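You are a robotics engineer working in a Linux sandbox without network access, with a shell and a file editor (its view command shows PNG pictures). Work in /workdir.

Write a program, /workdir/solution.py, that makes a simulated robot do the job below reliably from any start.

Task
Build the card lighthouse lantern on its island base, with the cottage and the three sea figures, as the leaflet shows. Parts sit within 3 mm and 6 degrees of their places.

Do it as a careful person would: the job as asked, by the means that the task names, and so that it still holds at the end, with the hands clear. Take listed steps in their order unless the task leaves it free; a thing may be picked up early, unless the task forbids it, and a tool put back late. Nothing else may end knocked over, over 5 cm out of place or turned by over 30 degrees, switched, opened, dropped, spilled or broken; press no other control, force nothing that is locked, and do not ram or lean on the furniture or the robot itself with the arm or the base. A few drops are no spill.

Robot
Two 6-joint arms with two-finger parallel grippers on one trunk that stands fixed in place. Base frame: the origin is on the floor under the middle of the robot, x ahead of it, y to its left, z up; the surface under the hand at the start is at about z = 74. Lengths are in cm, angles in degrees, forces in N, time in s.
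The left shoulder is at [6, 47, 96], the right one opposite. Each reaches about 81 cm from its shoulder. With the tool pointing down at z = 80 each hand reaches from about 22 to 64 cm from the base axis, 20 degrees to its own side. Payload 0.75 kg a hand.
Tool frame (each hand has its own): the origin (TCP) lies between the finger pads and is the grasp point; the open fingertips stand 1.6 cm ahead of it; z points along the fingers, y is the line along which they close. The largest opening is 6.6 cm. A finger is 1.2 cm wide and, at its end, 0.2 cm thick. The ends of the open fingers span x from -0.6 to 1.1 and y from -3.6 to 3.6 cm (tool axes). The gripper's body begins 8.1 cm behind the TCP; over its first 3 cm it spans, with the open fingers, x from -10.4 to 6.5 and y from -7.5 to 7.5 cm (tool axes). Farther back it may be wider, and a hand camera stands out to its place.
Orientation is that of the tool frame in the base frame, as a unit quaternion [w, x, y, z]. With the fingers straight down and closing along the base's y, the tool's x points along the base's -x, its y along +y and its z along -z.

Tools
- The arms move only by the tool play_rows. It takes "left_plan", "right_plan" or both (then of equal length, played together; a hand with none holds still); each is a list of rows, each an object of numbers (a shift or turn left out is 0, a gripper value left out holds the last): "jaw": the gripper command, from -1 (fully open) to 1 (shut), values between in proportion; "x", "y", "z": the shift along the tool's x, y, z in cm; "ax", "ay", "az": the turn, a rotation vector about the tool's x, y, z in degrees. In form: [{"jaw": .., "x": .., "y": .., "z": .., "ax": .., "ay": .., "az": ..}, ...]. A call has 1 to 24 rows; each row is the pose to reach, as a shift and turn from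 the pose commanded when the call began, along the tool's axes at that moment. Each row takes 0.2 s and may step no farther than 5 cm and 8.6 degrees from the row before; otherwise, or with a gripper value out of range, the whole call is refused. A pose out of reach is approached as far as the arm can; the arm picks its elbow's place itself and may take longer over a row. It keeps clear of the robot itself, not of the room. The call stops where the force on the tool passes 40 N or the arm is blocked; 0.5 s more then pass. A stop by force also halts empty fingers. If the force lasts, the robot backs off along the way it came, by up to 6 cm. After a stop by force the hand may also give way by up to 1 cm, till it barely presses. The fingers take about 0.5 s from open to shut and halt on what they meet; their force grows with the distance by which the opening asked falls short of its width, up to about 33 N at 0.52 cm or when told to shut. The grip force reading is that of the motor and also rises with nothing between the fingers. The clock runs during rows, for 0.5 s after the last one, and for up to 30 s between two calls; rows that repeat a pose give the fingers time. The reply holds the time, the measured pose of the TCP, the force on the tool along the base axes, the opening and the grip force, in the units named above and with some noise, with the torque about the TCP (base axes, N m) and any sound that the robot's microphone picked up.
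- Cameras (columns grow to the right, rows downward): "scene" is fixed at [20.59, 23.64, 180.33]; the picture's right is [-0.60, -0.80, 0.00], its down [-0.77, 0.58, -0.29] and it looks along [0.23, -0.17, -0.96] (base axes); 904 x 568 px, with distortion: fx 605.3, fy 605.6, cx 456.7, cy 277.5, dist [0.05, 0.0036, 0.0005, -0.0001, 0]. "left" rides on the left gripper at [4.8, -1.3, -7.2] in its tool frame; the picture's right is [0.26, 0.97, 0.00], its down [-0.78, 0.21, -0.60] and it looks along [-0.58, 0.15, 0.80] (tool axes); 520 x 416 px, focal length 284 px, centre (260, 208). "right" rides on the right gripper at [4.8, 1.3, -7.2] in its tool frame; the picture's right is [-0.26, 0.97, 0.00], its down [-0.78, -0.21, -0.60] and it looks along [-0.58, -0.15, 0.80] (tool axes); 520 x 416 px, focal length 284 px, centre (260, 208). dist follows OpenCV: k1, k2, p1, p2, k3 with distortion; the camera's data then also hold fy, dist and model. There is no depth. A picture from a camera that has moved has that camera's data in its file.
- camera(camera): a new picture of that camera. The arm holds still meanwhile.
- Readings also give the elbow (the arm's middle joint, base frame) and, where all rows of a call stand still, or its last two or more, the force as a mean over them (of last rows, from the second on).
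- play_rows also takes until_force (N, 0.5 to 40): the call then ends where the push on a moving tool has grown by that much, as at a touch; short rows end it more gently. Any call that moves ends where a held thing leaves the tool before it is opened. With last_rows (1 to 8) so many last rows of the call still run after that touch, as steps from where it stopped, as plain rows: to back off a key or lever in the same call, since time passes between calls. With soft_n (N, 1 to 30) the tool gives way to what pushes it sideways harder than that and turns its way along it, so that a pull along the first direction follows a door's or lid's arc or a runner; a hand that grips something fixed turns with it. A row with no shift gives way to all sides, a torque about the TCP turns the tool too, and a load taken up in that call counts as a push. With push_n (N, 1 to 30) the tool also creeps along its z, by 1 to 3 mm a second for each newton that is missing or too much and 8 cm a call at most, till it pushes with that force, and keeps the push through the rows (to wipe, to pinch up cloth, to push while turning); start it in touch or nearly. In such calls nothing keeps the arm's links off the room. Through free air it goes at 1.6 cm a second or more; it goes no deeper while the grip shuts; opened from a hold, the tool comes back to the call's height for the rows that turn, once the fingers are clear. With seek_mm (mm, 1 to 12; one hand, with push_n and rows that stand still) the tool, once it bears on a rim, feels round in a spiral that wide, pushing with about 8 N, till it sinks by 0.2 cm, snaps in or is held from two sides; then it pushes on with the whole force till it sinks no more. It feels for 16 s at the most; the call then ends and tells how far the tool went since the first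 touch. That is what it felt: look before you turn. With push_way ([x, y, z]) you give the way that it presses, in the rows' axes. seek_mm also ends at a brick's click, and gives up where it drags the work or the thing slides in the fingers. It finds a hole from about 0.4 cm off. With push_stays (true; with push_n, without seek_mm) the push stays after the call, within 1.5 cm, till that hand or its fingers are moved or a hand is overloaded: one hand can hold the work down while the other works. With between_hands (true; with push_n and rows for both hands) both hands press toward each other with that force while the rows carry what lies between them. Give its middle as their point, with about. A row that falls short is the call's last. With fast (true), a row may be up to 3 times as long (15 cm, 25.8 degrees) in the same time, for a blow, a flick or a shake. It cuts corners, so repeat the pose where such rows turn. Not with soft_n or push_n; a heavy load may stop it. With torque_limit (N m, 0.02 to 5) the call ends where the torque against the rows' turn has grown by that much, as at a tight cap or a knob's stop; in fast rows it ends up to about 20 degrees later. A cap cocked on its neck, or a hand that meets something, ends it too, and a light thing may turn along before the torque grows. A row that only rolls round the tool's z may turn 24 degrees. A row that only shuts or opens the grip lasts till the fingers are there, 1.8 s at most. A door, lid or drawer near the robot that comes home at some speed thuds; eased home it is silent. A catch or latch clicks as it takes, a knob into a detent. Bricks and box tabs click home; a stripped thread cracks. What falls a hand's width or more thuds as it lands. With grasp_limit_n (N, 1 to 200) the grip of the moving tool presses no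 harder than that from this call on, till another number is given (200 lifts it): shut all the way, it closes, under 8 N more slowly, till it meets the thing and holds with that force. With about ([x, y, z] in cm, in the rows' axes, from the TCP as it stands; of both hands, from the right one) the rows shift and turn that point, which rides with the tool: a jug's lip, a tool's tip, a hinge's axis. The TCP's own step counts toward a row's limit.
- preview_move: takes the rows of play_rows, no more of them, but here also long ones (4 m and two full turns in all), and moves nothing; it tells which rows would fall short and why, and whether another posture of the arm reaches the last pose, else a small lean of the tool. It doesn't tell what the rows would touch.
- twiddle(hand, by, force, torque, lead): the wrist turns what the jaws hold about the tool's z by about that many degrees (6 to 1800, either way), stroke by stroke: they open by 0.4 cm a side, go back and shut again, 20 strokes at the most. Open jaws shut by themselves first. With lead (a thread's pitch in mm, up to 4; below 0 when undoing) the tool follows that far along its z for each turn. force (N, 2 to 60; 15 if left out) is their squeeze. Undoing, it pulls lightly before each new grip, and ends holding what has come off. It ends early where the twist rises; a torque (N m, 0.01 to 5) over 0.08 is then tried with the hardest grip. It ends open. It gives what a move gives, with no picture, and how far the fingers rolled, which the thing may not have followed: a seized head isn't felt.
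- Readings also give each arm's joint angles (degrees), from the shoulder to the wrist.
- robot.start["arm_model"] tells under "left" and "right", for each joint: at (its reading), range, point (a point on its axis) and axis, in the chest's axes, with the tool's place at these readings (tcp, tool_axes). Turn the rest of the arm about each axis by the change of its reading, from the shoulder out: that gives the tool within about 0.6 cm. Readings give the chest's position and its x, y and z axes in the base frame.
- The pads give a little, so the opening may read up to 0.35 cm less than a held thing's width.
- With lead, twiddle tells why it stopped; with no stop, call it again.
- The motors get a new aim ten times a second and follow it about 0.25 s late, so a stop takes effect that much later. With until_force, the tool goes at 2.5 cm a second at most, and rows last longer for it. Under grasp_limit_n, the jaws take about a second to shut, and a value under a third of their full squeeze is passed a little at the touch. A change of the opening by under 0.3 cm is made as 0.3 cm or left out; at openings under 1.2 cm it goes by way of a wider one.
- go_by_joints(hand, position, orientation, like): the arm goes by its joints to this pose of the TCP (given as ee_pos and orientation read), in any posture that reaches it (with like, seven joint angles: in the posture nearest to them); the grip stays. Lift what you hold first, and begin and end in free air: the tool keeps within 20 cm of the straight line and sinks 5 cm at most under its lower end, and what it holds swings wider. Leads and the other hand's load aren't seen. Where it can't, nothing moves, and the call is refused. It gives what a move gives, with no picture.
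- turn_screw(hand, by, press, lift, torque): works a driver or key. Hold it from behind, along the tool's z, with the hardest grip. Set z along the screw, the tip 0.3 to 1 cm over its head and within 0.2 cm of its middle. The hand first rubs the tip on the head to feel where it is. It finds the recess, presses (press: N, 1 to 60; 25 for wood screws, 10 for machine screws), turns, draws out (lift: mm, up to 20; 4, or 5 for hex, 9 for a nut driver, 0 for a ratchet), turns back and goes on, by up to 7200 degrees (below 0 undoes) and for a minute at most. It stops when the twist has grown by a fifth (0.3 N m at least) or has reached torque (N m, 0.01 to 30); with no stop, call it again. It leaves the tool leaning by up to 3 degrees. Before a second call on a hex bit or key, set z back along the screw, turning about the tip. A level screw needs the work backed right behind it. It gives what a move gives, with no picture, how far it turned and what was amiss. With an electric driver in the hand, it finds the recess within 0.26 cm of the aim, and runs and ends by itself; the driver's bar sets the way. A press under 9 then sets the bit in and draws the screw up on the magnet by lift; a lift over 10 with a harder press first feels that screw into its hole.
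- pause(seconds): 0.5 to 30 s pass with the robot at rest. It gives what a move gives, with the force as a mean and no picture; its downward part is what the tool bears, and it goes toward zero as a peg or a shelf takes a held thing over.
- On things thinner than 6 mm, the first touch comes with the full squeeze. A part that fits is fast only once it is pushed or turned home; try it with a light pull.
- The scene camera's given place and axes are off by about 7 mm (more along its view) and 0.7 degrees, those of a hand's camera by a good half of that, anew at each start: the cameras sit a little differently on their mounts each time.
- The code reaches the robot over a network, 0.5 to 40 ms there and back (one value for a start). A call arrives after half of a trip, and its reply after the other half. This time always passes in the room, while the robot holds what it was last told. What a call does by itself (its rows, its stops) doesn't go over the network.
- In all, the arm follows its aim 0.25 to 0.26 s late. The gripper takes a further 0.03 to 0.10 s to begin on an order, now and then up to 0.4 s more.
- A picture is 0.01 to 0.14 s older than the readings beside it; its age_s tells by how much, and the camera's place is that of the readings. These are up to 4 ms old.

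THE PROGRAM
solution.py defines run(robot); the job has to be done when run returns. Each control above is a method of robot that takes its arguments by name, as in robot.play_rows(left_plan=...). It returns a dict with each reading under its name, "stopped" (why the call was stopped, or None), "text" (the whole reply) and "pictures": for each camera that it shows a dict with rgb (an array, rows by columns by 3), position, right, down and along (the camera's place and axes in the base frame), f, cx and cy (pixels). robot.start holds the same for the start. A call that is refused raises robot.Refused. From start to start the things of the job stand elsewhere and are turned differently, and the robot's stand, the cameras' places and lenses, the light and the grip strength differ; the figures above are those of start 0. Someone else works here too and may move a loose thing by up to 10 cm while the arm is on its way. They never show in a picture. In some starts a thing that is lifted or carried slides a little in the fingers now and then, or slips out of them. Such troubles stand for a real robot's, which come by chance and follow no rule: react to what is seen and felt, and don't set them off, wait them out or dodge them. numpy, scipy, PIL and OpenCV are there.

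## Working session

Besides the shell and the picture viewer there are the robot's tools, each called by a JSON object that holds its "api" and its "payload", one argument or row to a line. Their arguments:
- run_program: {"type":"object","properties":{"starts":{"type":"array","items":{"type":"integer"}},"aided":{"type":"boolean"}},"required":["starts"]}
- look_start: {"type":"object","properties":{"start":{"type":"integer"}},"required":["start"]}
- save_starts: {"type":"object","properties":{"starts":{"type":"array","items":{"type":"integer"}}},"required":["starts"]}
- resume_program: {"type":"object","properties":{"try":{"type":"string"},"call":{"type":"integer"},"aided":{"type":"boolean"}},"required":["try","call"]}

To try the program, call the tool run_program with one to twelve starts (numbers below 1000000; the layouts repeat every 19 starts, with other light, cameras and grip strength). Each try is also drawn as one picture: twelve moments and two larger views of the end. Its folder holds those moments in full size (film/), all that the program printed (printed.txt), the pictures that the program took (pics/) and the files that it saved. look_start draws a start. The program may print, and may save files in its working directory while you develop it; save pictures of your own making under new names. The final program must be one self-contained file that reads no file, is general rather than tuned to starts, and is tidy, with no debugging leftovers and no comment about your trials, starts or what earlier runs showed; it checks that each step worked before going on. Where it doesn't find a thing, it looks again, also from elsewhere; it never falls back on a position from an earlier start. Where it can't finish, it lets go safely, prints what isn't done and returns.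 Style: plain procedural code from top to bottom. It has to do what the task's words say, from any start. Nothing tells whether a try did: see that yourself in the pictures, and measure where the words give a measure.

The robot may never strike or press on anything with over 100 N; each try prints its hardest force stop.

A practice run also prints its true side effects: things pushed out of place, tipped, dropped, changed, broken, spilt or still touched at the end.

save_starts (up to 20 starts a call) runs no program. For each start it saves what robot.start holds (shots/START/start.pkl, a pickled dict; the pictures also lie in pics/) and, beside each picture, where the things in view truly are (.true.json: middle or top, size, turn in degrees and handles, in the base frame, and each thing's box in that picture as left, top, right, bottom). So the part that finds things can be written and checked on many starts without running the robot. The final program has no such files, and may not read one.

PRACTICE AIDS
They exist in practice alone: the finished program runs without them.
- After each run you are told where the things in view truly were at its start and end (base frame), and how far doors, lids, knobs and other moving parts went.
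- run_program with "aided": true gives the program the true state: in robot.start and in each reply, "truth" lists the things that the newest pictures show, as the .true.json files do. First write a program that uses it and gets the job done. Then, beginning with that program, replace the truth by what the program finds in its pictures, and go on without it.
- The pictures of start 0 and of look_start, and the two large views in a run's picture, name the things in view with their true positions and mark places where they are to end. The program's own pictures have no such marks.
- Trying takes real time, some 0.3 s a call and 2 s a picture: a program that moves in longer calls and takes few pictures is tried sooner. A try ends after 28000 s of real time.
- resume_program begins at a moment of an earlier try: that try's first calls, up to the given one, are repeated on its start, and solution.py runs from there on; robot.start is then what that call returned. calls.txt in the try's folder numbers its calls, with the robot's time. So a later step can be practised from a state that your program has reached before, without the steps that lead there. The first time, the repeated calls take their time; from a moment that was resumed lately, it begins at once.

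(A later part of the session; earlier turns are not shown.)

```bash
cd /workdir; cat dev/p2_vision.py dev/p3_arm.py
```

```text
# ---------------------------------------------------------------- fitting shapes to pictures

OPPONENT = np.array([[1, -1, 0], [.5, .5, -1], [.2, .2, .2]], np.float32).T
PROFILE = np.arange(-3.75, 4, .5)
WINDOW = np.exp(-.5 * (PROFILE / 2.4) ** 2) / np.exp(-.5 * (PROFILE / 2.4) ** 2).sum()
SHADOWS = inv(.35 ** 2 + .25 ** 2 * np.eye(4))
SCATTER = np.random.default_rng(0).standard_normal((1200, 6))


def body(shape, T, name=None):
    return dict(shape=shape, pose=T, name=name)


def view_of(picture):
    """A picture as an ideal pinhole view, with the camera's pose as it is read."""
    image = picture['rgb']
    centre = np.array([picture['cx'], picture['cy']]) - .5
    f = picture['f']
    if 'dist' in picture:
        given = np.array([[f, 0, centre[0]], [0, picture['fy'], centre[1]], [0, 0, 1]])
        ideal = np.array([[f, 0, centre[0]], [0, f, centre[1]], [0, 0, 1]])
        image = cv2.undistort(image, given, np.array(picture['dist'], float), None, ideal)
    T = pose(picture['position'])
    T[:3, :3] = Rotation.from_matrix(np.array([picture[k] for k in ('right', 'down', 'along')]).T).as_matrix()
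    return dict(image=image.astype(np.float32), f=f, centre=centre, pose=T, gain=np.ones(3, np.float32))


def project(view, points):
    """Pixels and depths of points."""
    P = apply(inv(view['pose']), points)
    return P[..., :2] / np.maximum(P[..., 2:], .05) * view['f'] + view['centre'], P[..., 2]


def rays_at(view, pixels):
    slopes = (pixels - view['centre']) / view['f']
    return np.concatenate([slopes, np.ones_like(slopes[..., :1])], -1) @ view['pose'][:3, :3].T


def in_frame(view, pixels, margin):
    return ((pixels > margin) & (pixels < np.array(view['image'].shape[1::-1]) - 1 - margin)).all(-1)


def sample(image, pixels):
    grid = pixels.reshape(-1, pixels.shape[-2], 2).astype(np.float32)
    found = cv2.remap(image, grid, None, cv2.INTER_LINEAR, borderMode=cv2.BORDER_REPLICATE)
    return found.reshape(pixels.shape[:-1] + image.shape[2:])


def cast(view, pixels, bodies):
    """What the bodies would show at these pixels: depth, colour, paint and the body's number."""
    rays = rays_at(view, pixels).reshape(-1, 3)
    near, shade = np.full(len(rays), 1e-3), np.ones(len(rays), np.float32)
    paint, owner = np.zeros(len(rays), int), np.full(len(rays), -1)
    for k, b in enumerate(bodies):
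        shape, R = b['shape'], b['pose'][:3, :3]
        eye, local = (view['pose'][:3, 3] - b['pose'][:3, 3]) @ R, rays @ R
        to = shape['centre'] - eye
        close = np.flatnonzero(unit(local) @ to >= np.sqrt(to @ to - shape['radius'] ** 2)
                               if norm(to) > shape['radius'] else near)
        if not len(close):
            continue
        V = shape['tris'] - eye
        dual = np.cross(V[:, [1, 2, 0]], V[:, [2, 0, 1]])
        dual = (dual / ((dual[:, 0] * V[:, 0]).sum(1) + 1e-12)[:, None, None]).astype(np.float32)
        u, v, w = (local[close].astype(np.float32) @ dual[:, i].T for i in range(3))
        hits = (u + v + w) * (np.minimum(np.minimum(u, v), w) >= 0)
        holes = shape['paint'] == PAINT_NAMES.index('hole')
        if holes.any():
            skin = np.ptp(shape['tris'][:, :, 2], axis=1) + abs(shape['tris'][:, 0, 2] - DECK) < .02
            hits[np.ix_(hits[:, holes].any(1), skin)] = 0
        face = hits.argmax(1)
        hit = hits[np.arange(len(face)), face]
        nearer = hit > near[close]
        close, face = close[nearer], face[nearer]
        upward = shape['normals'] @ R[2] * -np.sign((shape['normals'] * V[:, 0]).sum(1))
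        near[close], paint[close], owner[close] = hit[nearer], shape['paint'][face], k
        shade[close] = np.maximum(.64 + .36 * upward[face], .45)
    colour = np.minimum(COLOURS[paint] * shade[:, None] * view['gain'], 250)
    size = pixels.shape[:-1]
    return (1 / near).reshape(size), colour.reshape(size + (3,)), paint.reshape(size), owner.reshape(size)


def expose(view, bodies):
    """Take the picture's brightness and colour cast from the large known surfaces in it."""
    height, width = view['image'].shape[:2]
    pixels = np.stack(np.meshgrid(np.arange(6, width, 12.), np.arange(6, height, 12.)), -1)
    view['gain'] = np.ones(3, np.float32)
    _, colour, paint, _ = cast(view, pixels, bodies)
    seen = sample(cv2.blur(view['image'], (5, 5)), pixels)
    ratio = np.log((seen + 4) / (colour + 4))
    known = np.isin(paint, [PAINT_NAMES.index(p) for p in ('table', 'mat', 'sea', 'sand', 'tan', 'red', 'white')])
    known &= (np.ptp(ratio, axis=-1) < .35) & (ratio.mean(-1) > -.8) & (seen.max(-1) < 252)
    if known.sum() > 12:
        view['gain'] = np.exp(np.median(ratio[known], axis=0)).astype(np.float32)


def outline(view, movers, others, cell, span):
    """Points on the movers' visible edges, with the colours expected across each of them."""
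    eye, points, tangents = view['pose'][:3, 3], [], []
    for b in movers:
        shape = b['shape']
        E = shape['edges'] - apply(inv(b['pose']), eye)
        plane = np.cross(E[:, 0], E[:, 1])
        shown = (shape['sharp'] | ((plane * E[:, 2]).sum(1) * (plane * E[:, 3]).sum(1) > 0))[shape['edge_of']]
        points.append(apply(b['pose'], shape['points'][shown]))
        tangents.append(unit(E[:, 1] - E[:, 0])[shape['edge_of'][shown]] @ b['pose'][:3, :3].T)
    points, tangents = np.vstack(points), np.vstack(tangents)
    pixels, depth = project(view, points)
    along = project(view, points + .01 * tangents)[0] - pixels
    normals = unit(along)[:, ::-1] * [1, -1]
    keep = np.flatnonzero(in_frame(view, pixels, 4) & (depth > 1.5) & (norm(along, axis=1) * depth > .002 * view['f']))
    keep = keep[np.argsort(depth[keep])]
    slant = np.round(np.arctan2(normals[keep, 1], normals[keep, 0]) * 4 / np.pi) % 4
    lane = np.round((pixels[keep] * normals[keep] * np.sign(normals[keep] @ [1, .41])[:, None]).sum(1) / 1.5) % 3
    cells = np.c_[pixels[keep] // cell, slant, lane] @ [1, 1e3, 1e6, 1e7]
    keep = keep[np.unique(cells, return_index=True)[1]]
    bodies = movers + others
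    reach, colour, _, _ = cast(view, pixels[keep, None] + normals[keep, None] * [[-.25], [.25]], bodies)
    keep = keep[(reach.max(1) > depth[keep] - .06) & (norm(colour[:, 0] - colour[:, 1], axis=1) > 12)]
    keep = keep[np.linspace(0, len(keep) - 1, min(len(keep), 450)).astype(int)]
    reach, colour, _, owner = cast(view, pixels[keep, None] + normals[keep, None] * span[:, None], bodies)
    free = ~((owner >= len(movers)) & (reach < depth[keep, None] - .5)).any(1)
    keep = keep[free]
    return points[keep], pixels[keep], normals[keep], colour[free]


def flow(view, points, pivot):
    """How the points' pixels move with a small shift and turn about the pivot (points x 2 x 6)."""
    P = apply(inv(view['pose']), points)
    D = view['pose'][:3, :3].T
    lens = (D[None, :2] - P[:, :2, None] / P[:, 2:, None] * D[None, 2:]) * view['f'] / P[:, 2:, None]
    return np.concatenate([lens, np.radians(np.cross((points - pivot)[:, None], lens))], 2)


def tint(colours):
    """Colour coordinates that shading changes little."""
    return np.log(colours + 12) @ (OPPONENT * np.float32([1, 1, .5]))


def search(view, movers, others, pivot, mean, spread):
    """Try many motions of the movers, drawn from a Gaussian, for the colours on both sides of their edges."""
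    points, pixels, normals, colour = outline(view, movers, others, 6, np.array([-2., 2.]))
    wanted = tint(colour)
    useful = np.flatnonzero(norm(wanted[:, 0] - wanted[:, 1], axis=1) > .1)
    if len(useful) < 8:
        return mean
    useful = useful[np.linspace(0, len(useful) - 1, min(len(useful), 160)).astype(int)]
    points, normals, wanted = points[useful], normals[useful], wanted[useful]
    J = np.einsum('ni,nij->nj', normals, flow(view, points, pivot))
    seen = tint(cv2.GaussianBlur(view['image'], (0, 0), 1))
    start, prior, best = mean, inv(spread), mean
    for _ in range(5):
        width = np.clip(.5 * np.sqrt(np.median(((J @ spread) * J).sum(1))), 2, 6)
        tries = np.vstack([best, mean + SCATTER @ np.linalg.cholesky(spread).T])
        turns = Rotation.from_rotvec(np.radians(tries[:, 3:])).as_matrix()
        at = project(view, (points - pivot) @ turns.transpose(0, 2, 1) + pivot + tries[:, None, :3])[0]
        left, right = sample(seen, at - width * normals), sample(seen, at + width * normals)
        miss = [((side - wanted[:, i]) ** 2).sum(-1) for i, side in enumerate((left, right))]
        jump = wanted[:, 1] - wanted[:, 0]
        contrast = np.clip(((right - left) * jump).sum(-1) / (jump ** 2).sum(-1), 0, 1)
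        score = (contrast * (np.exp(-miss[0] / .05) + np.exp(-miss[1] / .05))).mean(1) / 2
        score -= .002 * (((tries - start) @ prior) * (tries - start)).sum(1)
        elite = tries[np.argsort(-score)[:25]]
        best, mean, spread = elite[0], elite[:12].mean(0), .8 * np.cov(elite.T) + .08 * spread
    return best


def match(view, pixels, normals, colour, reach):
    """How well the picture agrees with the expected colours, for shifts across each edge.

    Light and shadow are unknown, so each stretch of one colour may be brighter or darker than expected.
    """
    shifts = np.arange(-reach, reach + .1, .5)
    across = np.arange(PROFILE[0] - reach, PROFILE[-1] + reach + .1, .5)
    line = pixels[:, None] + normals[:, None] * across[:, None]
    sideways = normals[:, None, ::-1] * [1, -1]
    seen = sum(sample(view['image'], line + k * sideways) for k in (-1.2, 0, 1.2)) / 3
    seen = sliding_window_view(seen, len(PROFILE), axis=1).swapaxes(2, 3)
    stretch = np.cumsum(norm(np.diff(colour, axis=1, prepend=colour[:, :1]), axis=2) > 10, 1)
    stretch = np.clip(stretch - stretch[:, 7:8] + 1, 0, 3)[:, None] == np.arange(4)[:, None]
    parts = gaussian_filter1d(colour[:, None] * stretch[..., None], 1.7, axis=2, mode='nearest')
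    plain = parts.sum(1, keepdims=True)
    A, miss = [(c @ OPPONENT * np.sqrt(WINDOW)[:, None]).reshape(*c.shape[:2], -1)
               / (.05 * (WINDOW @ plain).mean(-1, keepdims=True) + 1) for c in (parts, seen - plain)]
    light = np.linalg.solve(A @ A.swapaxes(1, 2) + SHADOWS, A @ miss.swapaxes(1, 2)).swapaxes(1, 2)
    wanted = np.einsum('nsk,nkpc->nspc', np.maximum(1 + light, .1), parts)
    (seen_mean, seen), (wanted_mean, wanted), (_, plain) = [
        (WINDOW @ c, (c - (WINDOW @ c)[:, :, None]) @ OPPONENT / ((WINDOW @ c).mean(-1) + 15)[..., None, None])
        for c in (seen, wanted, plain)]
    seen_size, wanted_size, plain_size = (np.sqrt((c ** 2).sum(-1) @ WINDOW) for c in (seen, wanted, plain))
    likeness = np.maximum((seen * wanted).sum(-1) @ WINDOW / (seen_size * wanted_size + 1e-6), 0)
    strength = np.minimum(np.minimum(seen_size / (.45 * plain_size + .015), 2.4 * wanted_size / (seen_size + 1e-6)), 1)
    same = np.exp(-((tint(seen_mean) - tint(wanted_mean)) ** 2).sum(-1) / .06 - ((light @ SHADOWS) * light).sum(-1) / 10)
    return shifts, likeness ** 3 * seen_size, likeness ** 4 * strength * same, np.minimum(plain_size[:, 0] / .12, 1)


def edge_offsets(view, movers, others, reach, cell):
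    """For points on the movers' edges: how far off the edge lies in the picture, and how sure that is."""
    points, pixels, normals, colour = outline(view, movers, others, cell, PROFILE)
    if len(points) < 4:
        return points[:0], normals[:0], np.zeros(0), np.zeros(0), np.zeros(0)
    shifts, height, grade, worth = match(view, pixels, normals, colour, reach)
    peak = (height[:, 1:-1] >= height[:, :-2]) & (height[:, 1:-1] > height[:, 2:])
    rated = peak * grade[:, 1:-1]
    k, rows = (rated * np.exp(-.5 * (shifts[1:-1] / reach) ** 2)).argmax(1), np.arange(len(points))
    a, b, c = height[rows, k], height[rows, k + 1], height[rows, k + 2]
    offsets = shifts[k + 1] + .25 * np.clip((c - a) / (2 * b - a - c + 1e-9), -1, 1)
    return points, normals, offsets, rated[rows, k], worth


def fit(view, movers, others, pivot, spread, coarse=True):
    """The rigid motion of the movers that fits them to the picture, given its expected covariance.

    Returns the motion as a pose and as shift and turn about the pivot, its covariance, the share of
    the expected edges that was found, and their number.
    """
    def shifted(step):
        M = pose(pivot + step[:3], step[3:]) @ pose(-pivot)
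        return M, [dict(b, pose=M @ b['pose']) for b in movers]

    step, prior = np.zeros(6), inv(spread)
    if coarse:
        step = search(view, movers, others, pivot, step, spread)
    information, share, count = prior, 0., 0
    cell = np.clip(movers[0]['shape']['radius'] * view['f'] / max(norm(pivot - view['pose'][:3, 3]), 1) / 12, 2.5, 6)
    for reach, slack in ((7, 3), (4, 1.5), (2.5, .8), (2, .7))[0 if coarse else 1:]:
        points, normals, offsets, grade, worth = edge_offsets(view, shifted(step)[1], others, reach, cell)
        if len(points) < 4:
            break
        J = np.einsum('ni,nij->nj', normals, flow(view, points, pivot + step[:3]))
        change = np.zeros(6)
        for scale in np.geomspace(reach, slack, 6):
            weight = grade * worth / (1 + ((offsets - J @ change) / scale) ** 2) ** 2
            information = J.T @ (J * weight[:, None]) + prior
            change = np.linalg.solve(information, J.T @ (weight * offsets) - prior @ step)
        step = np.r_[step[:3] + change[:3], turn_of(pose(turn=change[3:]) @ pose(turn=step[3:]))]
        found = (grade > .3) & (abs(offsets - J @ change) < 1.2)
        share, count = worth @ found / (worth.sum() + 1e-9), int(found.sum())
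    return dict(motion=shifted(step)[0], step=step, spread=inv(information), share=share, count=count)


def spread_of(shift, turn):
    return np.diag(np.r_[np.broadcast_to(shift, 3), np.broadcast_to(turn, 3)] ** 2.)


# ---------------------------------------------------------------- the arms

LINKS = ((0, 0, 0), (0, 0, 0), (5.95, 0, 30), (0, 0, 30), (0, 0, 0), (0, 0, 0))
AXES = (Z, Y, Y, Z, Y, Z)
WRIST = 19.98
LOWEST = np.array([-120, -60, 27, -150, 9, -170])
HIGHEST = np.array([120, 69.5, 165, 150, 122, 170])
SAG = np.array([0, -1.6, -.45, 0, -.12, 0])
FRICTION = np.array([.17, 1.22, .36, .12, .23, .12])
NIMBLE = [0, 1, 4]
LEAST = np.array([.35, .6, .7, .7, .7, .7])
WIDEST = 6.6

hands, things, world = {}, {}, {}


def give_up(reason):
    raise RuntimeError(reason)


def other(hand):
    return hands['left' if hand['side'] == 'right' else 'right']


def chain(hand, q):
    """The tool's pose at these joint angles, and how it moves with each of them."""
    T, joints = pose(hand['shoulder']), []
    for link, axis, turn in zip(LINKS, AXES, q):
        T = T @ pose(link, turn * axis)
        joints.append((T[:3, :3] @ axis, T[:3, 3]))
    T = T @ pose(WRIST * Z)
    axes, points = np.array(joints).swapaxes(0, 1)
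    return T, np.c_[np.radians(np.cross(axes, T[:3, 3] - points)), axes].T


def posture(hand, T):
    """The joint angles, elbow up, for a pose of the tool."""
    wrist = T[:3, 3] - WRIST * T[:3, 2] - hand['shoulder']
    span, upper, fore = norm(wrist), norm(LINKS[2]), norm(LINKS[3])
    first, second = (np.degrees(np.arccos(min(1, (a * a + span * span - b * b) / (2 * a * span))))
                     for a, b in ((upper, fore), (fore, upper)))
    slope = heading((wrist[2], norm(wrist[:2])))
    lift = slope - first - heading(LINKS[2][::-2])
    R = (pose(turn=heading(wrist) * Z) @ pose(turn=(slope + second) * Y))[:3, :3].T @ T[:3, :3]
    return np.array([heading(wrist), lift, slope + second - lift, heading(R[:, 2]),
                     heading((R[2, 2], norm(R[:2, 2]))), heading((-R[2, 0], R[2, 1]))])


def strain(q):
    """How awkward a posture is; infinite where it can't be taken."""
    room = np.minimum(q - LOWEST, HIGHEST - q)
    if room.min() < 0:
        return np.inf
    return (np.maximum(1 - room / [30, 13, 40, 60, 28, 25], 0) ** 2).sum() + (q[3] / 150) ** 2


def misreading(hand, q):
    """How the tool's true pose departs from its reading with each of the arm's unknown errors."""
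    T, J = chain(hand, q)
    return np.c_[J, np.r_[T[:3, :3], np.zeros((3, 3))], np.eye(6, 3), np.eye(6)]


def true_tool(hand, q):
    return nudged(chain(hand, q)[0], misreading(hand, q) @ hand['error'])


def posture_for(hand, T):
    """The joint readings at which the tool truly has this pose."""
    q = posture(hand, T)
    for _ in range(2):
        q = posture(hand, nudged(T, -misreading(hand, q) @ hand['error']))
    return q


def refresh():
    """Bring the tools, and what they hold, in line with the readings and the errors known so far."""
    for hand in hands.values():
        hand['tool'] = true_tool(hand, hand['q'])
        if hand['load']:
            things[hand['load']]['pose'] = hand['tool'] @ hand['grip']


def take_readings(reply):
    """The joint angles as read, improved by the finer reading of the tool's pose."""
    for side, hand in hands.items():
        q = np.delete(reply[side + '_joint angles'], 2) * hand['signs']
        w, *vector = reply[side + '_orientation']
        T = pose(reply[side + '_ee_pos'], np.degrees(Rotation.from_quat([*vector, w]).as_rotvec()))
        reached, J = chain(hand, q)
        q += J.T @ np.linalg.solve(J @ J.T + spread_of(.25, 1.6), gap(T, reached))
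        hand.update(q=q, opening=reply[side + '_opening'])
    refresh()


def record(hand, command, reply):
    """Note where a move has left the arm. After a stop its commanded pose is no longer known."""
    take_readings(reply)
    hand['command'] = None if reply['stopped'] else command
    if reply['stopped']:
        note('STOPPED', hand['side'], reply['text'])  #DBG
        give_up(f"the {hand['side']} hand was stopped: {reply['stopped']}")


def glide(hand, command):
    """One even move of all joints, which also makes the commanded pose known."""
    T = chain(hand, command)[0]
    record(hand, command, world['robot'].go_by_joints(
        hand=hand['side'], position=T[:3, 3].tolist(), like=np.insert(command * hand['signs'], 2, 0).tolist(),
        orientation=np.roll(Rotation.from_matrix(T[:3, :3]).as_quat(), 1).tolist()))


def play(hand, commands, **options):
    """Send joint commands as rows, which count from the pose last commanded."""
    for first in range(0, len(commands), 24):
        batch, origin = commands[first:first + 24], inv(chain(hand, hand['command'])[0])
        steps = [origin @ chain(hand, command)[0] for command in batch]
        rows = [dict(zip(('x', 'y', 'z', 'ax', 'ay', 'az', 'jaw'), map(float, (*T[:3, 3], *turn_of(T), hand['jaw']))))
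                for T in steps]
        record(hand, batch[-1], world['robot'].play_rows(**{hand['side'] + '_plan': rows}, **options))


def between(hand, start, end, shift, turn):
    """Postures on the way from one to another, at most so far apart."""
    J = [chain(hand, start + (end - start) * share)[1] @ (end - start) for share in (0, .5, 1)]
    count = int(max(max(norm(j[:3]) / shift, norm(j[3:]) / turn) for j in J)) + 1
    return list(np.linspace(start, end, count + 1)[1:])


def drive(hand, path, pace=3.5):
    """Go through postures. Each joint's command leads it by the friction that it has to overcome."""
    commands, before, way = [hand['command']], hand['q'], np.zeros(6)
    for q in path:
        for point in between(hand, before, q, pace, 2.2 * pace):
            way = np.where(abs(q - before) > .15, np.sign(q - before), way)
            commands += between(hand, commands[-1], point + hand['sag'] + way * FRICTION, 4.5, 7.9)
        before = q
    play(hand, commands[1:])


def astray(hand, T, focus):
    """The way, along its own axes, that a frame on the tool has yet to go until the tool is at pose T."""
    return (inv(hand['tool'] @ focus) @ T @ focus)[:3, 3]


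def come_in(hand, T, way=Z, length=1.5):
    """Back off with all joints, come to a pose in one move and settle: that repeats closely in spite of friction."""
    goal, near, back = (posture_for(hand, pose(distance * way) @ T) for distance in (0, 1.5, length))
    side = np.sign(near - goal + .3 * LEAST)
    back = goal + side * np.maximum(side * (back - goal), LEAST)
    glide(hand, back + hand['sag'] + np.sign(back - hand['q']) * FRICTION)
    glide(hand, goal + hand['sag'] - side * FRICTION)
    take_readings(world['robot'].pause(seconds=1.5))
    return goal - hand['q']


def steer(hand, T, focus, tolerance, way=Z):
    """Come in to a pose, adding a share of each miss to the commands, until a frame on the tool is within tolerance."""
    for gain in (.8, .6, .5, .4, .4, .4):
        hand['sag'] = np.clip(hand['sag'] + gain * come_in(hand, T, way), SAG - 2, SAG + 2)
        note('   steer', astray(hand, T, focus), hand['sag'] - SAG)  #DBG
        if norm(astray(hand, T, focus) / tolerance) < 1:
            break


def creep(hand, shift, point):
    """Shift a point on the tool along a straight line. Joints with little way to go would stick: others stand in."""
    start = hand['q']
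    shares = np.linspace(0, 1, int(norm(shift) / .45) + 2)
    path = np.array([posture_for(hand, pose(share * shift) @ hand['tool']) for share in shares]) - start
    idle = abs(path[-1]) < np.minimum(LEAST, .5 * abs(path[-1, 1:3]).max())
    idle[[0, 4]] = False
    J = np.diag([1, 1, 1, .05, .05, .05]) @ about(hand['tool'][:3, 3], point) @ chain(hand, start)[1]
    path[:, ~idle] += path[:, idle] @ (np.linalg.pinv(J[:, ~idle]) @ J[:, idle]).T
    path[:, idle] = 0
    commands = start + path + hand['sag'] + np.clip(path[-1] / .06, -1, 1) * FRICTION
    play(hand, between(hand, hand['command'], commands[0], 3, 6) + list(commands[1:]))


def leverage(hand, point):
    """How a point on the tool moves with each degree of each joint."""
    return (about(hand['tool'][:3, 3], point) @ chain(hand, hand['q'])[1])[:3]


def slant(hand, point):
    """The way that a point on the tool goes while the shoulder alone raises it by 1 cm."""
    return leverage(hand, point)[:, 1] / leverage(hand, point)[2, 1]


def nimble_step(hand, q, shift, point):
    """The turns of waist, shoulder and wrist that shift a point on the tool. The elbow would jump, so it stays."""
    T, motions = chain(hand, q)
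    J, step = (about(T[:3, 3], point) @ motions)[:3, NIMBLE], np.zeros(6)
    step[NIMBLE] = np.linalg.solve(J.T @ J + .002 * np.eye(3), J.T @ shift)
    return step * (abs(step) > (.02, .02, 0, 0, .1, 0))


def ease(hand, shift, point):
    """Shift a point on the tool a little, while friction holds the joints that have no part in it."""
    step, sag = nimble_step(hand, hand['q'], shift, point), np.r_[SAG[0], hand['sag'][1], SAG[2:]]
    before = hand['q']  #DBG
    glide(hand, hand['q'] + sag + step + np.sign(step) * FRICTION)
    note('    ease', step, hand['q'] - before - step)  #DBG


def set_jaws(hand, opening, force=200):
    hand['jaw'] = float(np.clip(1 - 2 * opening / WIDEST, -1, 1))
    play(hand, [hand['command']] * (7 if opening == 0 else 3), grasp_limit_n=force)
```

```bash
cd /workdir; cat dev/p4_belief.py
```

```text
# ---------------------------------------------------------------- what is where

CARDS = ('gable', 'wall', 'whale', 'seahorse', 'boat')
ROUND = ('drum1', 'drum2', 'drum3', 'drum4', 'drum5', 'gallery', 'light', 'glazing', 'dome')
LATTICED = ('gallery', 'glazing')
GABLES, WALLS = ('gable a', 'gable b'), ('wall a', 'wall b')
STEPS = GABLES + WALLS + ('roof',) + ROUND + CARDS[2:]
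ARM_DOUBT = np.repeat([1.3, .15, .3, .07, .25], [6, 3, 3, 3, 3])
ROWS = {name: slice(36 + 6 * k, 42 + 6 * k) for k, name in enumerate(('island',) + STEPS)}
ROWS.update(left=slice(0, 18), right=slice(18, 36))


def kind_of(name):
    return name.split()[0]


def middle(name):
    return apply(things[name]['pose'], things[name]['shape']['centre'])


def believe(name, T, shift, turn):
    """Start afresh with a thing at this pose, uncertain by so much along its own axes."""
    things.setdefault(name, dict(shape=SHAPES[kind_of(name)], name=name))['pose'] = T
    world['spread'][ROWS[name]] = world['spread'][:, ROWS[name]] = 0
    doubt(name, shift, turn)


def forget(name):
    """Strike out a thing that is not where it was believed to be; the search for it begins there."""
    note('FORGET', name, middle(name), truth(name))  #DBG
    world['leads'].append(middle(name) * (1, 1, 0) + MAT * Z)
    del things[name]


def doubt(name, shift, turn):
    world['spread'][ROWS[name], ROWS[name]] += spread_of(shift, turn)


def doubt_grip(hand, scale=1):
    """A held part may have slid and turned between the pads, but hardly across them."""
    across = (.025, .6) if kind_of(hand['load']) in CARDS else (.04, 1.5)
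    spread = spread_of((.12 * scale, across[0], .12 * scale), (across[1], 2.5 * scale, across[1]))
    H = np.kron(np.eye(2), hand['grip'][:3, :3].T) @ about(CONTACT, hand['grip'][:3, 3])
    world['spread'][ROWS[hand['load']], ROWS[hand['load']]] += H @ spread @ H.T


def floor(points):
    """The height of the table, the mat or the island at these points."""
    if 'island' not in things:
        return np.full(np.shape(points)[:-1], MAT)
    x, y, _ = np.moveaxis(apply(inv(things['island']['pose']), points), -1, 0)
    on_mat = (MAT_EDGES[0] < x) & (x < MAT_EDGES[1]) & (MAT_EDGES[2] < y) & (y < MAT_EDGES[3])
    return np.where(on_mat, MAT, TABLE) + DECK * ((abs(x) < ISLAND[0]) & (abs(y) < ISLAND[1]))


def ground(points):
    """The height that a hand has to keep above: that of the floor, the leaning leaflet or the robot's beam."""
    height = np.where(np.asarray(points)[..., 0] < BEAM['front'], BEAM['top'], floor(points))
    if 'island' not in things:
        return height
    x, y, _ = np.moveaxis(apply(inv(things['island']['pose']), points), -1, 0)
    slope = np.clip((x - LEAFLET['x']) / LEAFLET['dx'], 0, 1) * (LEAFLET['z1'] - LEAFLET['z0'])
    return height + slope * ((LEAFLET['y0'] < y) & (y < LEAFLET['y1']))


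def afloat(kind, T):
    """How far a thing at this pose is above the nearest of the floors that may lie under its middle."""
    floors = floor(apply(T, SHAPES[kind]['centre']) + np.r_[np.eye(3), -np.eye(3)] / 2)
    return min(apply(T, SHAPES[kind]['points'])[:, 2].min() - floors, key=abs)


def gripper(T, opening):
    return [body(SHAPES[part + side], T @ pose(sign * opening / 2 * Y))
            for part in ('finger_', 'knuckle_') for side, sign in (('a', 1), ('b', -1))]


def holder_of(kind):
    return 'long_holder' if kind == 'wall' else 'holder'


def holders():
    """The card holders as (kind, pose, the card that stands in it)."""
    return [(holder_of(kind_of(name)), thing['pose'], name) for name, thing in things.items() if thing.get('racked')
            ] + world['empty holders']


def furniture():
    bodies = [body(SHAPES['table'], pose())] + [body(SHAPES[kind], T, name) for kind, T, name in holders()]
    if 'island' in things:
        T = things['island']['pose']
        bodies += [body(SHAPES['mat'], T, 'island'), body(SHAPES['leaflet'], T)]
    return bodies


def scenery(hand, tool=None):
    """All that this hand's camera may show."""
    far = other(hand)
    return (list(things.values()) + furniture() + gripper(hand['tool'] if tool is None else tool, hand['opening'])
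            + gripper(far['tool'], far['opening']) + [body(SHAPES['palm'], far['tool'])])


def find_mount(hand, view):
    """Correct the camera's place on the hand by the outline of the fingers."""
    grey = dict(view, image=np.repeat(view['image'].max(-1, keepdims=True), 3, -1), pose=hand['mount'])
    fingers = gripper(pose(), hand['opening'])
    found = fit(grey, fingers[:2], fingers[2:], hand['mount'][:3, 3], hand['mount_spread'])
    if found['share'] > .6:
        hand['mount'] = inv(found['motion']) @ hand['mount']
        hand['mount_spread'] = found['spread'] + spread_of(.01, .02)
    note('mount', hand['side'], found['share'], found['step'])  #DBG


def snap(hand):
    """Take a picture. The arm's errors change with its posture, so they are less sure than at the last one."""
    view = view_of(world['robot'].camera(camera=hand['side'])['pictures'][hand['side']])
    if hand['opening'] > 6.4 and hand['mount_spread'][0, 0] > .02 ** 2:
        find_mount(hand, view)
    for arm in hands.values():
        kept = np.r_[np.ones(12), np.full(6, np.exp(-norm(arm['q'] - arm['seen_at']) / 60))]
        rows = ROWS[arm['side']]
        arm['error'] *= kept
        arm['seen_at'] = arm['q']
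        world['spread'][rows] *= kept[:, None]
        world['spread'][:, rows] *= kept
        world['spread'][rows, rows] += np.diag((1 - kept ** 2) * ARM_DOUBT ** 2 + np.repeat([0, .012, .04], [12, 3, 3]) ** 2)
    refresh()
    view.update(pose=hand['tool'] @ hand['mount'], hand=hand)
    expose(view, scenery(hand))
    keep(view)  #DBG
    return view


def influence(name, hand, pivot):
    """How each unknown moves a thing, about the pivot, against the camera of a hand."""
    H = np.zeros((6, len(world['spread'])))
    T = things[name]['pose']
    H[:, ROWS[name]] = about(T[:3, 3], pivot) @ np.kron(np.eye(2), T[:3, :3])
    for arm in hands.values():
        share = (arm['load'] == name) - (arm is hand)
        H[:, ROWS[arm['side']]] = share * about(arm['tool'][:3, 3], pivot) @ misreading(arm, arm['q'])
    return H


def correct(change):
    for hand in hands.values():
        hand['error'] += change[ROWS[hand['side']]]
        if hand['load']:
            hand['grip'] = hand['grip'] @ pose(*np.split(change[ROWS[hand['load']]], 2))
    for name, thing in things.items():
        thing['pose'] = thing['pose'] @ pose(*np.split(change[ROWS[name]], 2))
    refresh()


def learn(H, information, pull, bias):
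    """A step of the Kalman filter over all things and both arms, with the measurement in information form."""
    gain = world['spread'] @ H.T @ inv(np.eye(6) + information @ (bias + H @ world['spread'] @ H.T))
    world['spread'] -= gain @ information @ H @ world['spread']
    world['spread'] = (world['spread'] + world['spread'].T) / 2
    correct(gain @ pull)


def pin(name, T, shift, turn):
    """Learn that a thing rests at this pose, give or take so much along its own axes."""
    offset, information = inv(things[name]['pose']) @ T, inv(spread_of(shift, turn))
    learn(np.eye(len(world['spread']))[ROWS[name]], information,
          information @ np.r_[offset[:3, 3], turn_of(offset)], np.zeros((6, 6)))


def settle(name):
    """Learn that a loose part rests on the floor."""
    T, H = things[name]['pose'], np.zeros((6, len(world['spread'])))
    H[:, ROWS[name]] = about(T[:3, 3], middle(name)) @ np.kron(np.eye(2), T[:3, :3])
    information = np.diag([0, 0, .12 ** -2, 0, 0, 0])
    learn(H, information, -afloat(kind_of(name), T) * information[2], np.zeros((6, 6)))


def sight(view, name):
    """Fit a thing to the picture, and learn from it about the thing and the arms.

    Returns whether it is there, or None if the picture can't show it.
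    """
    hand, pivot = view['hand'], middle(name)
    view['pose'] = hand['tool'] @ hand['mount']
    bodies = scenery(hand)
    movers, others = [b for b in bodies if b['name'] == name], [b for b in bodies if b['name'] != name]
    visible = len(outline(view, movers, others, 4, PROFILE[::5])[0])
    if visible < 14:
        return None
    H = influence(name, hand, pivot)
    expected = H @ world['spread'] @ H.T
    spread = 2.5 * expected + spread_of(.04, .2)
    ray = pivot - view['pose'][:3, 3]
    blur = np.sqrt(np.trace(spread[:3, :3]) + np.trace(spread[3:, 3:]) * np.radians(things[name]['shape']['radius'] / 2) ** 2)
    found = fit(view, movers, others, pivot, spread, blur * view['f'] / norm(ray) > 4)
    note('  sight', hand['side'], name, found['share'], found['count'], found['step'], 'sd', np.sqrt(np.diag(expected)))  #DBG
    surprise = found['step'] @ np.linalg.solve(4 * expected + spread_of(.12, 1.5), found['step'])
    if found['share'] < (.45 if name in LATTICED else .6) or found['count'] < 12 or surprise > 14:
        if surprise > 14: note('  SURPRISE', name, surprise)  #DBG
        return False if visible >= 30 else None
    information = inv(found['spread'])
    bias = spread_of(.012, .08 if name == 'island' else .3)
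    bias[:3, :3] += np.outer(ray, ray) * (.001 if name == 'island' else .004) ** 2
    learn(H, information - inv(spread), information @ found['step'], bias)
    view['pose'] = hand['tool'] @ hand['mount']
    return True


def confirm(views, name):
    """Whether the pictures show a thing at or near the pose believed, or None if they can't tell."""
    verdicts = [sight(view, name) for view in views]
    if False in verdicts and True not in verdicts:
        doubt(name, .3, 6)
        verdicts = [sight(view, name) for view in views]
    return True if True in verdicts else False if False in verdicts else None


def look(hand):
    """A picture, with the camera's pose corrected by the island where that shows."""
    view = snap(hand)
    if 'island' in things:
        sight(view, 'island')
    return view


# ---------------------------------------------------------------- searching

MARKS = dict(sea=('island',), navy=('gallery', 'glazing', 'roof'), red=('drum1', 'drum3', 'drum5', 'dome'),
             gable=('gable',), whale=('whale',), amber=('seahorse',), wall=('wall', 'boat'), white=('drum2', 'drum4'),
             yellow=('light',))
PLAIN = ('table', 'mat', 'tan', 'finger', 'sand')


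def patches(view, paint):
    """Places on the bench, the boldest first, where a paint shows that no known thing accounts for."""
    grid = np.stack(np.meshgrid(np.arange(20, 86, .25), np.arange(-58, 62, .25), [MAT + 1.8]), -1)[:, :, 0]
    pixels, depth = project(view, grid)
    near = in_frame(view, pixels, 2) & (depth > 3) & (norm(grid - view['pose'][:3, 3], axis=-1) < 52)
    seen = tint(sample(cv2.GaussianBlur(view['image'], (0, 0), .8), pixels)[near] / view['gain'])
    miss = norm(seen[:, None] - tint(COLOURS[[PAINT_NAMES.index(p) for p in (paint,) + PLAIN]] * .8), axis=-1)
    near[near] = (miss.argmin(1) == 0) & (miss[:, 0] < .12 + .25 * norm(tint(np.float32(PAINT[paint]))[:2]))
    around = np.array([[0, 0], [3, 0], [-3, 0], [0, 3], [0, -3]])
    shown = cast(view, pixels[near][:, None] + around, scenery(view['hand']))[2]
    near[near] = np.isin(shown, [PAINT_NAMES.index(p) for p in ('table', 'mat', 'wood')]).all(1)
    density = cv2.GaussianBlur(near.astype(np.float32), (0, 0), 16 if paint == 'sea' else 4.5)
    places = []
    while density.max() > .1 and len(places) < 6:
        places.append(grid.reshape(-1, 3)[density.argmax()])
        density[norm(grid - places[-1], axis=-1) < (12 if paint == 'sea' else 4)] = 0
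    return places


def attitudes(kind, tumbled):
    """The ways in which a kind of thing may rest: its turn, and how unsure that is."""
    if kind == 'island':
        return [(pose(turn=yaw * Z), (.7, .7, 12)) for yaw in (0, 30, -30)]
    if kind in CARDS:
        return [(pose(turn=turn_of(things['island']['pose'])), (1, 1.5, 5))]
    if kind == 'roof':
        return [(pose(turn=yaw * Z), (4, 4, 12)) for yaw in range(0, 180, 30)]
    if not tumbled:
        return [(pose(), (9, 9, .5))]
    return [(pose(turn=yaw * Z) @ pose(turn=tilt * Y), (12, 12, 16))
            for tilt, count in ((28, 4), (90, 8), (180, 1)) for yaw in np.arange(count) * 360 / count]


def identify(view, kinds, place, tumbled):
    """The kind of thing, and the pose, that account best for a patch of paint. A close call scores nothing."""
    bodies, results = scenery(view['hand']), []
    for kind in kinds:
        shape = SHAPES[kind]
        for T, turn in attitudes(kind, tumbled):
            height = floor(place) + shape['centre'][2] * T[2, 2] - apply(T, shape['points'])[:, 2].min()
            ray = place - view['pose'][:3, 3]
            pivot = place + ray * (height - place[2]) / ray[2]
            T = pose(pivot - apply(T, shape['centre'])) @ T
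            reach = 3 if kind == 'island' else 1.1
            for spread in (spread_of((reach, reach, .3), turn), spread_of((.3, .3, .25), np.divide(turn, 2))):
                movers = [body(shape, T)] + [body(SHAPES[holder_of(kind)], T)] * (kind in CARDS)
                found = fit(view, movers, bodies, apply(T, shape['centre']), spread)
                T = found['motion'] @ T
                if found['share'] < .25:
                    break
            score = found['share'] * found['count'] / (found['count'] + 10) / (1 + (afloat(kind, T) / 2.2) ** 4)
            results.append((score, kind, T))
    score, kind, T = max(results, key=lambda result: result[0])
    rival = max((result[0] for result in results if result[1] != kind), default=0)
    note('  identify', place, tumbled, kind, score, rival)  #DBG
    return score * (score > rival + .12), kind, T


def missing():
    return [name for name in ('island',) + STEPS if name not in things]


def overlaps(kind, T, name):
    """Whether a thing of this kind at pose T would stand in a known one."""
    theirs = apply(things[name]['pose'], things[name]['shape']['points'][::7])
    return norm(theirs[:, :2] - apply(T, SHAPES[kind]['centre'])[:2], axis=1).min() < (2.5 if kind in CARDS else 1)


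def discover(view, tumbled=False):
    """Search a picture for the things that are still missing."""
    for paint, kinds in MARKS.items():
        if not any(kind_of(name) in kinds for name in missing()) or (paint != 'sea' and 'island' in missing()):
            continue
        for place in patches(view, paint):
            explained = cast(view, project(view, place[None])[0], list(things.values()))[3][0] >= 0
            if explained or (kinds[0] in CARDS and ground(place) != MAT and place[1] > 0):
                continue
            score, kind, T = identify(view, kinds, place, tumbled and kinds[0] in ROUND)
            if score < .55 or any(overlaps(kind, T, name) for name in things if name != 'island'):
                continue
            names = [name for name in ('island',) + STEPS if kind_of(name) == kind]
            name = min(names, key=lambda n: things[n]['score'] if n in things else 0)
            if name in things and things[name]['score'] > score - .05:
                continue
            if name == 'island':
                believe(name, pose((*T[:2, 3], MAT), heading(T[:, 0]) * Z), (.7, .7, .01), (.03, .03, 2))
            else:
                believe(name, T, *(((.3, .3, .05), (.5, 1, 2)) if kind in CARDS else (.35, 4)))
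            things[name].update(score=score, racked=kind in CARDS)
            sight(view, name)
            if name == 'island':
                expose(view, scenery(view['hand']))
                break
            if kind not in CARDS:
                settle(name)


def loose():
    """The parts that lie about."""
    held = [hand['load'] for hand in hands.values()]
    return [name for name in STEPS if name in things and name not in held and not things[name].get('seated')]


def vanished(view, name):
    """Whether a picture shows the bare bench where a thing should be."""
    bodies, points = scenery(view['hand']), apply(things[name]['pose'], things[name]['shape']['points'][::3])
    pixels = project(view, .8 * points[:, None] + .2 * middle(name))[0]
    there, gone = (tint(cast(view, pixels, shown)[1]) for shown in (bodies, [b for b in bodies if b['name'] != name]))
    seen = tint(sample(view['image'], pixels))
    telling = in_frame(view, pixels, 3) & (norm(there - gone, axis=-1) > .15)
    votes = (norm(seen - gone, axis=-1) < norm(seen - there, axis=-1))[telling]
    note('  vanished', name, len(votes), votes.mean() if len(votes) else None)  #DBG
    return len(votes) > 20 and votes.mean() > .7


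def review(view):
    """Check that the loose parts in a picture are still there, and look for any that aren't."""
    for name in loose():
        if norm(middle(name) - view['pose'][:3, 3]) < 36 and confirm([view], name) is False and vanished(view, name):
            forget(name)
    discover(view)
```

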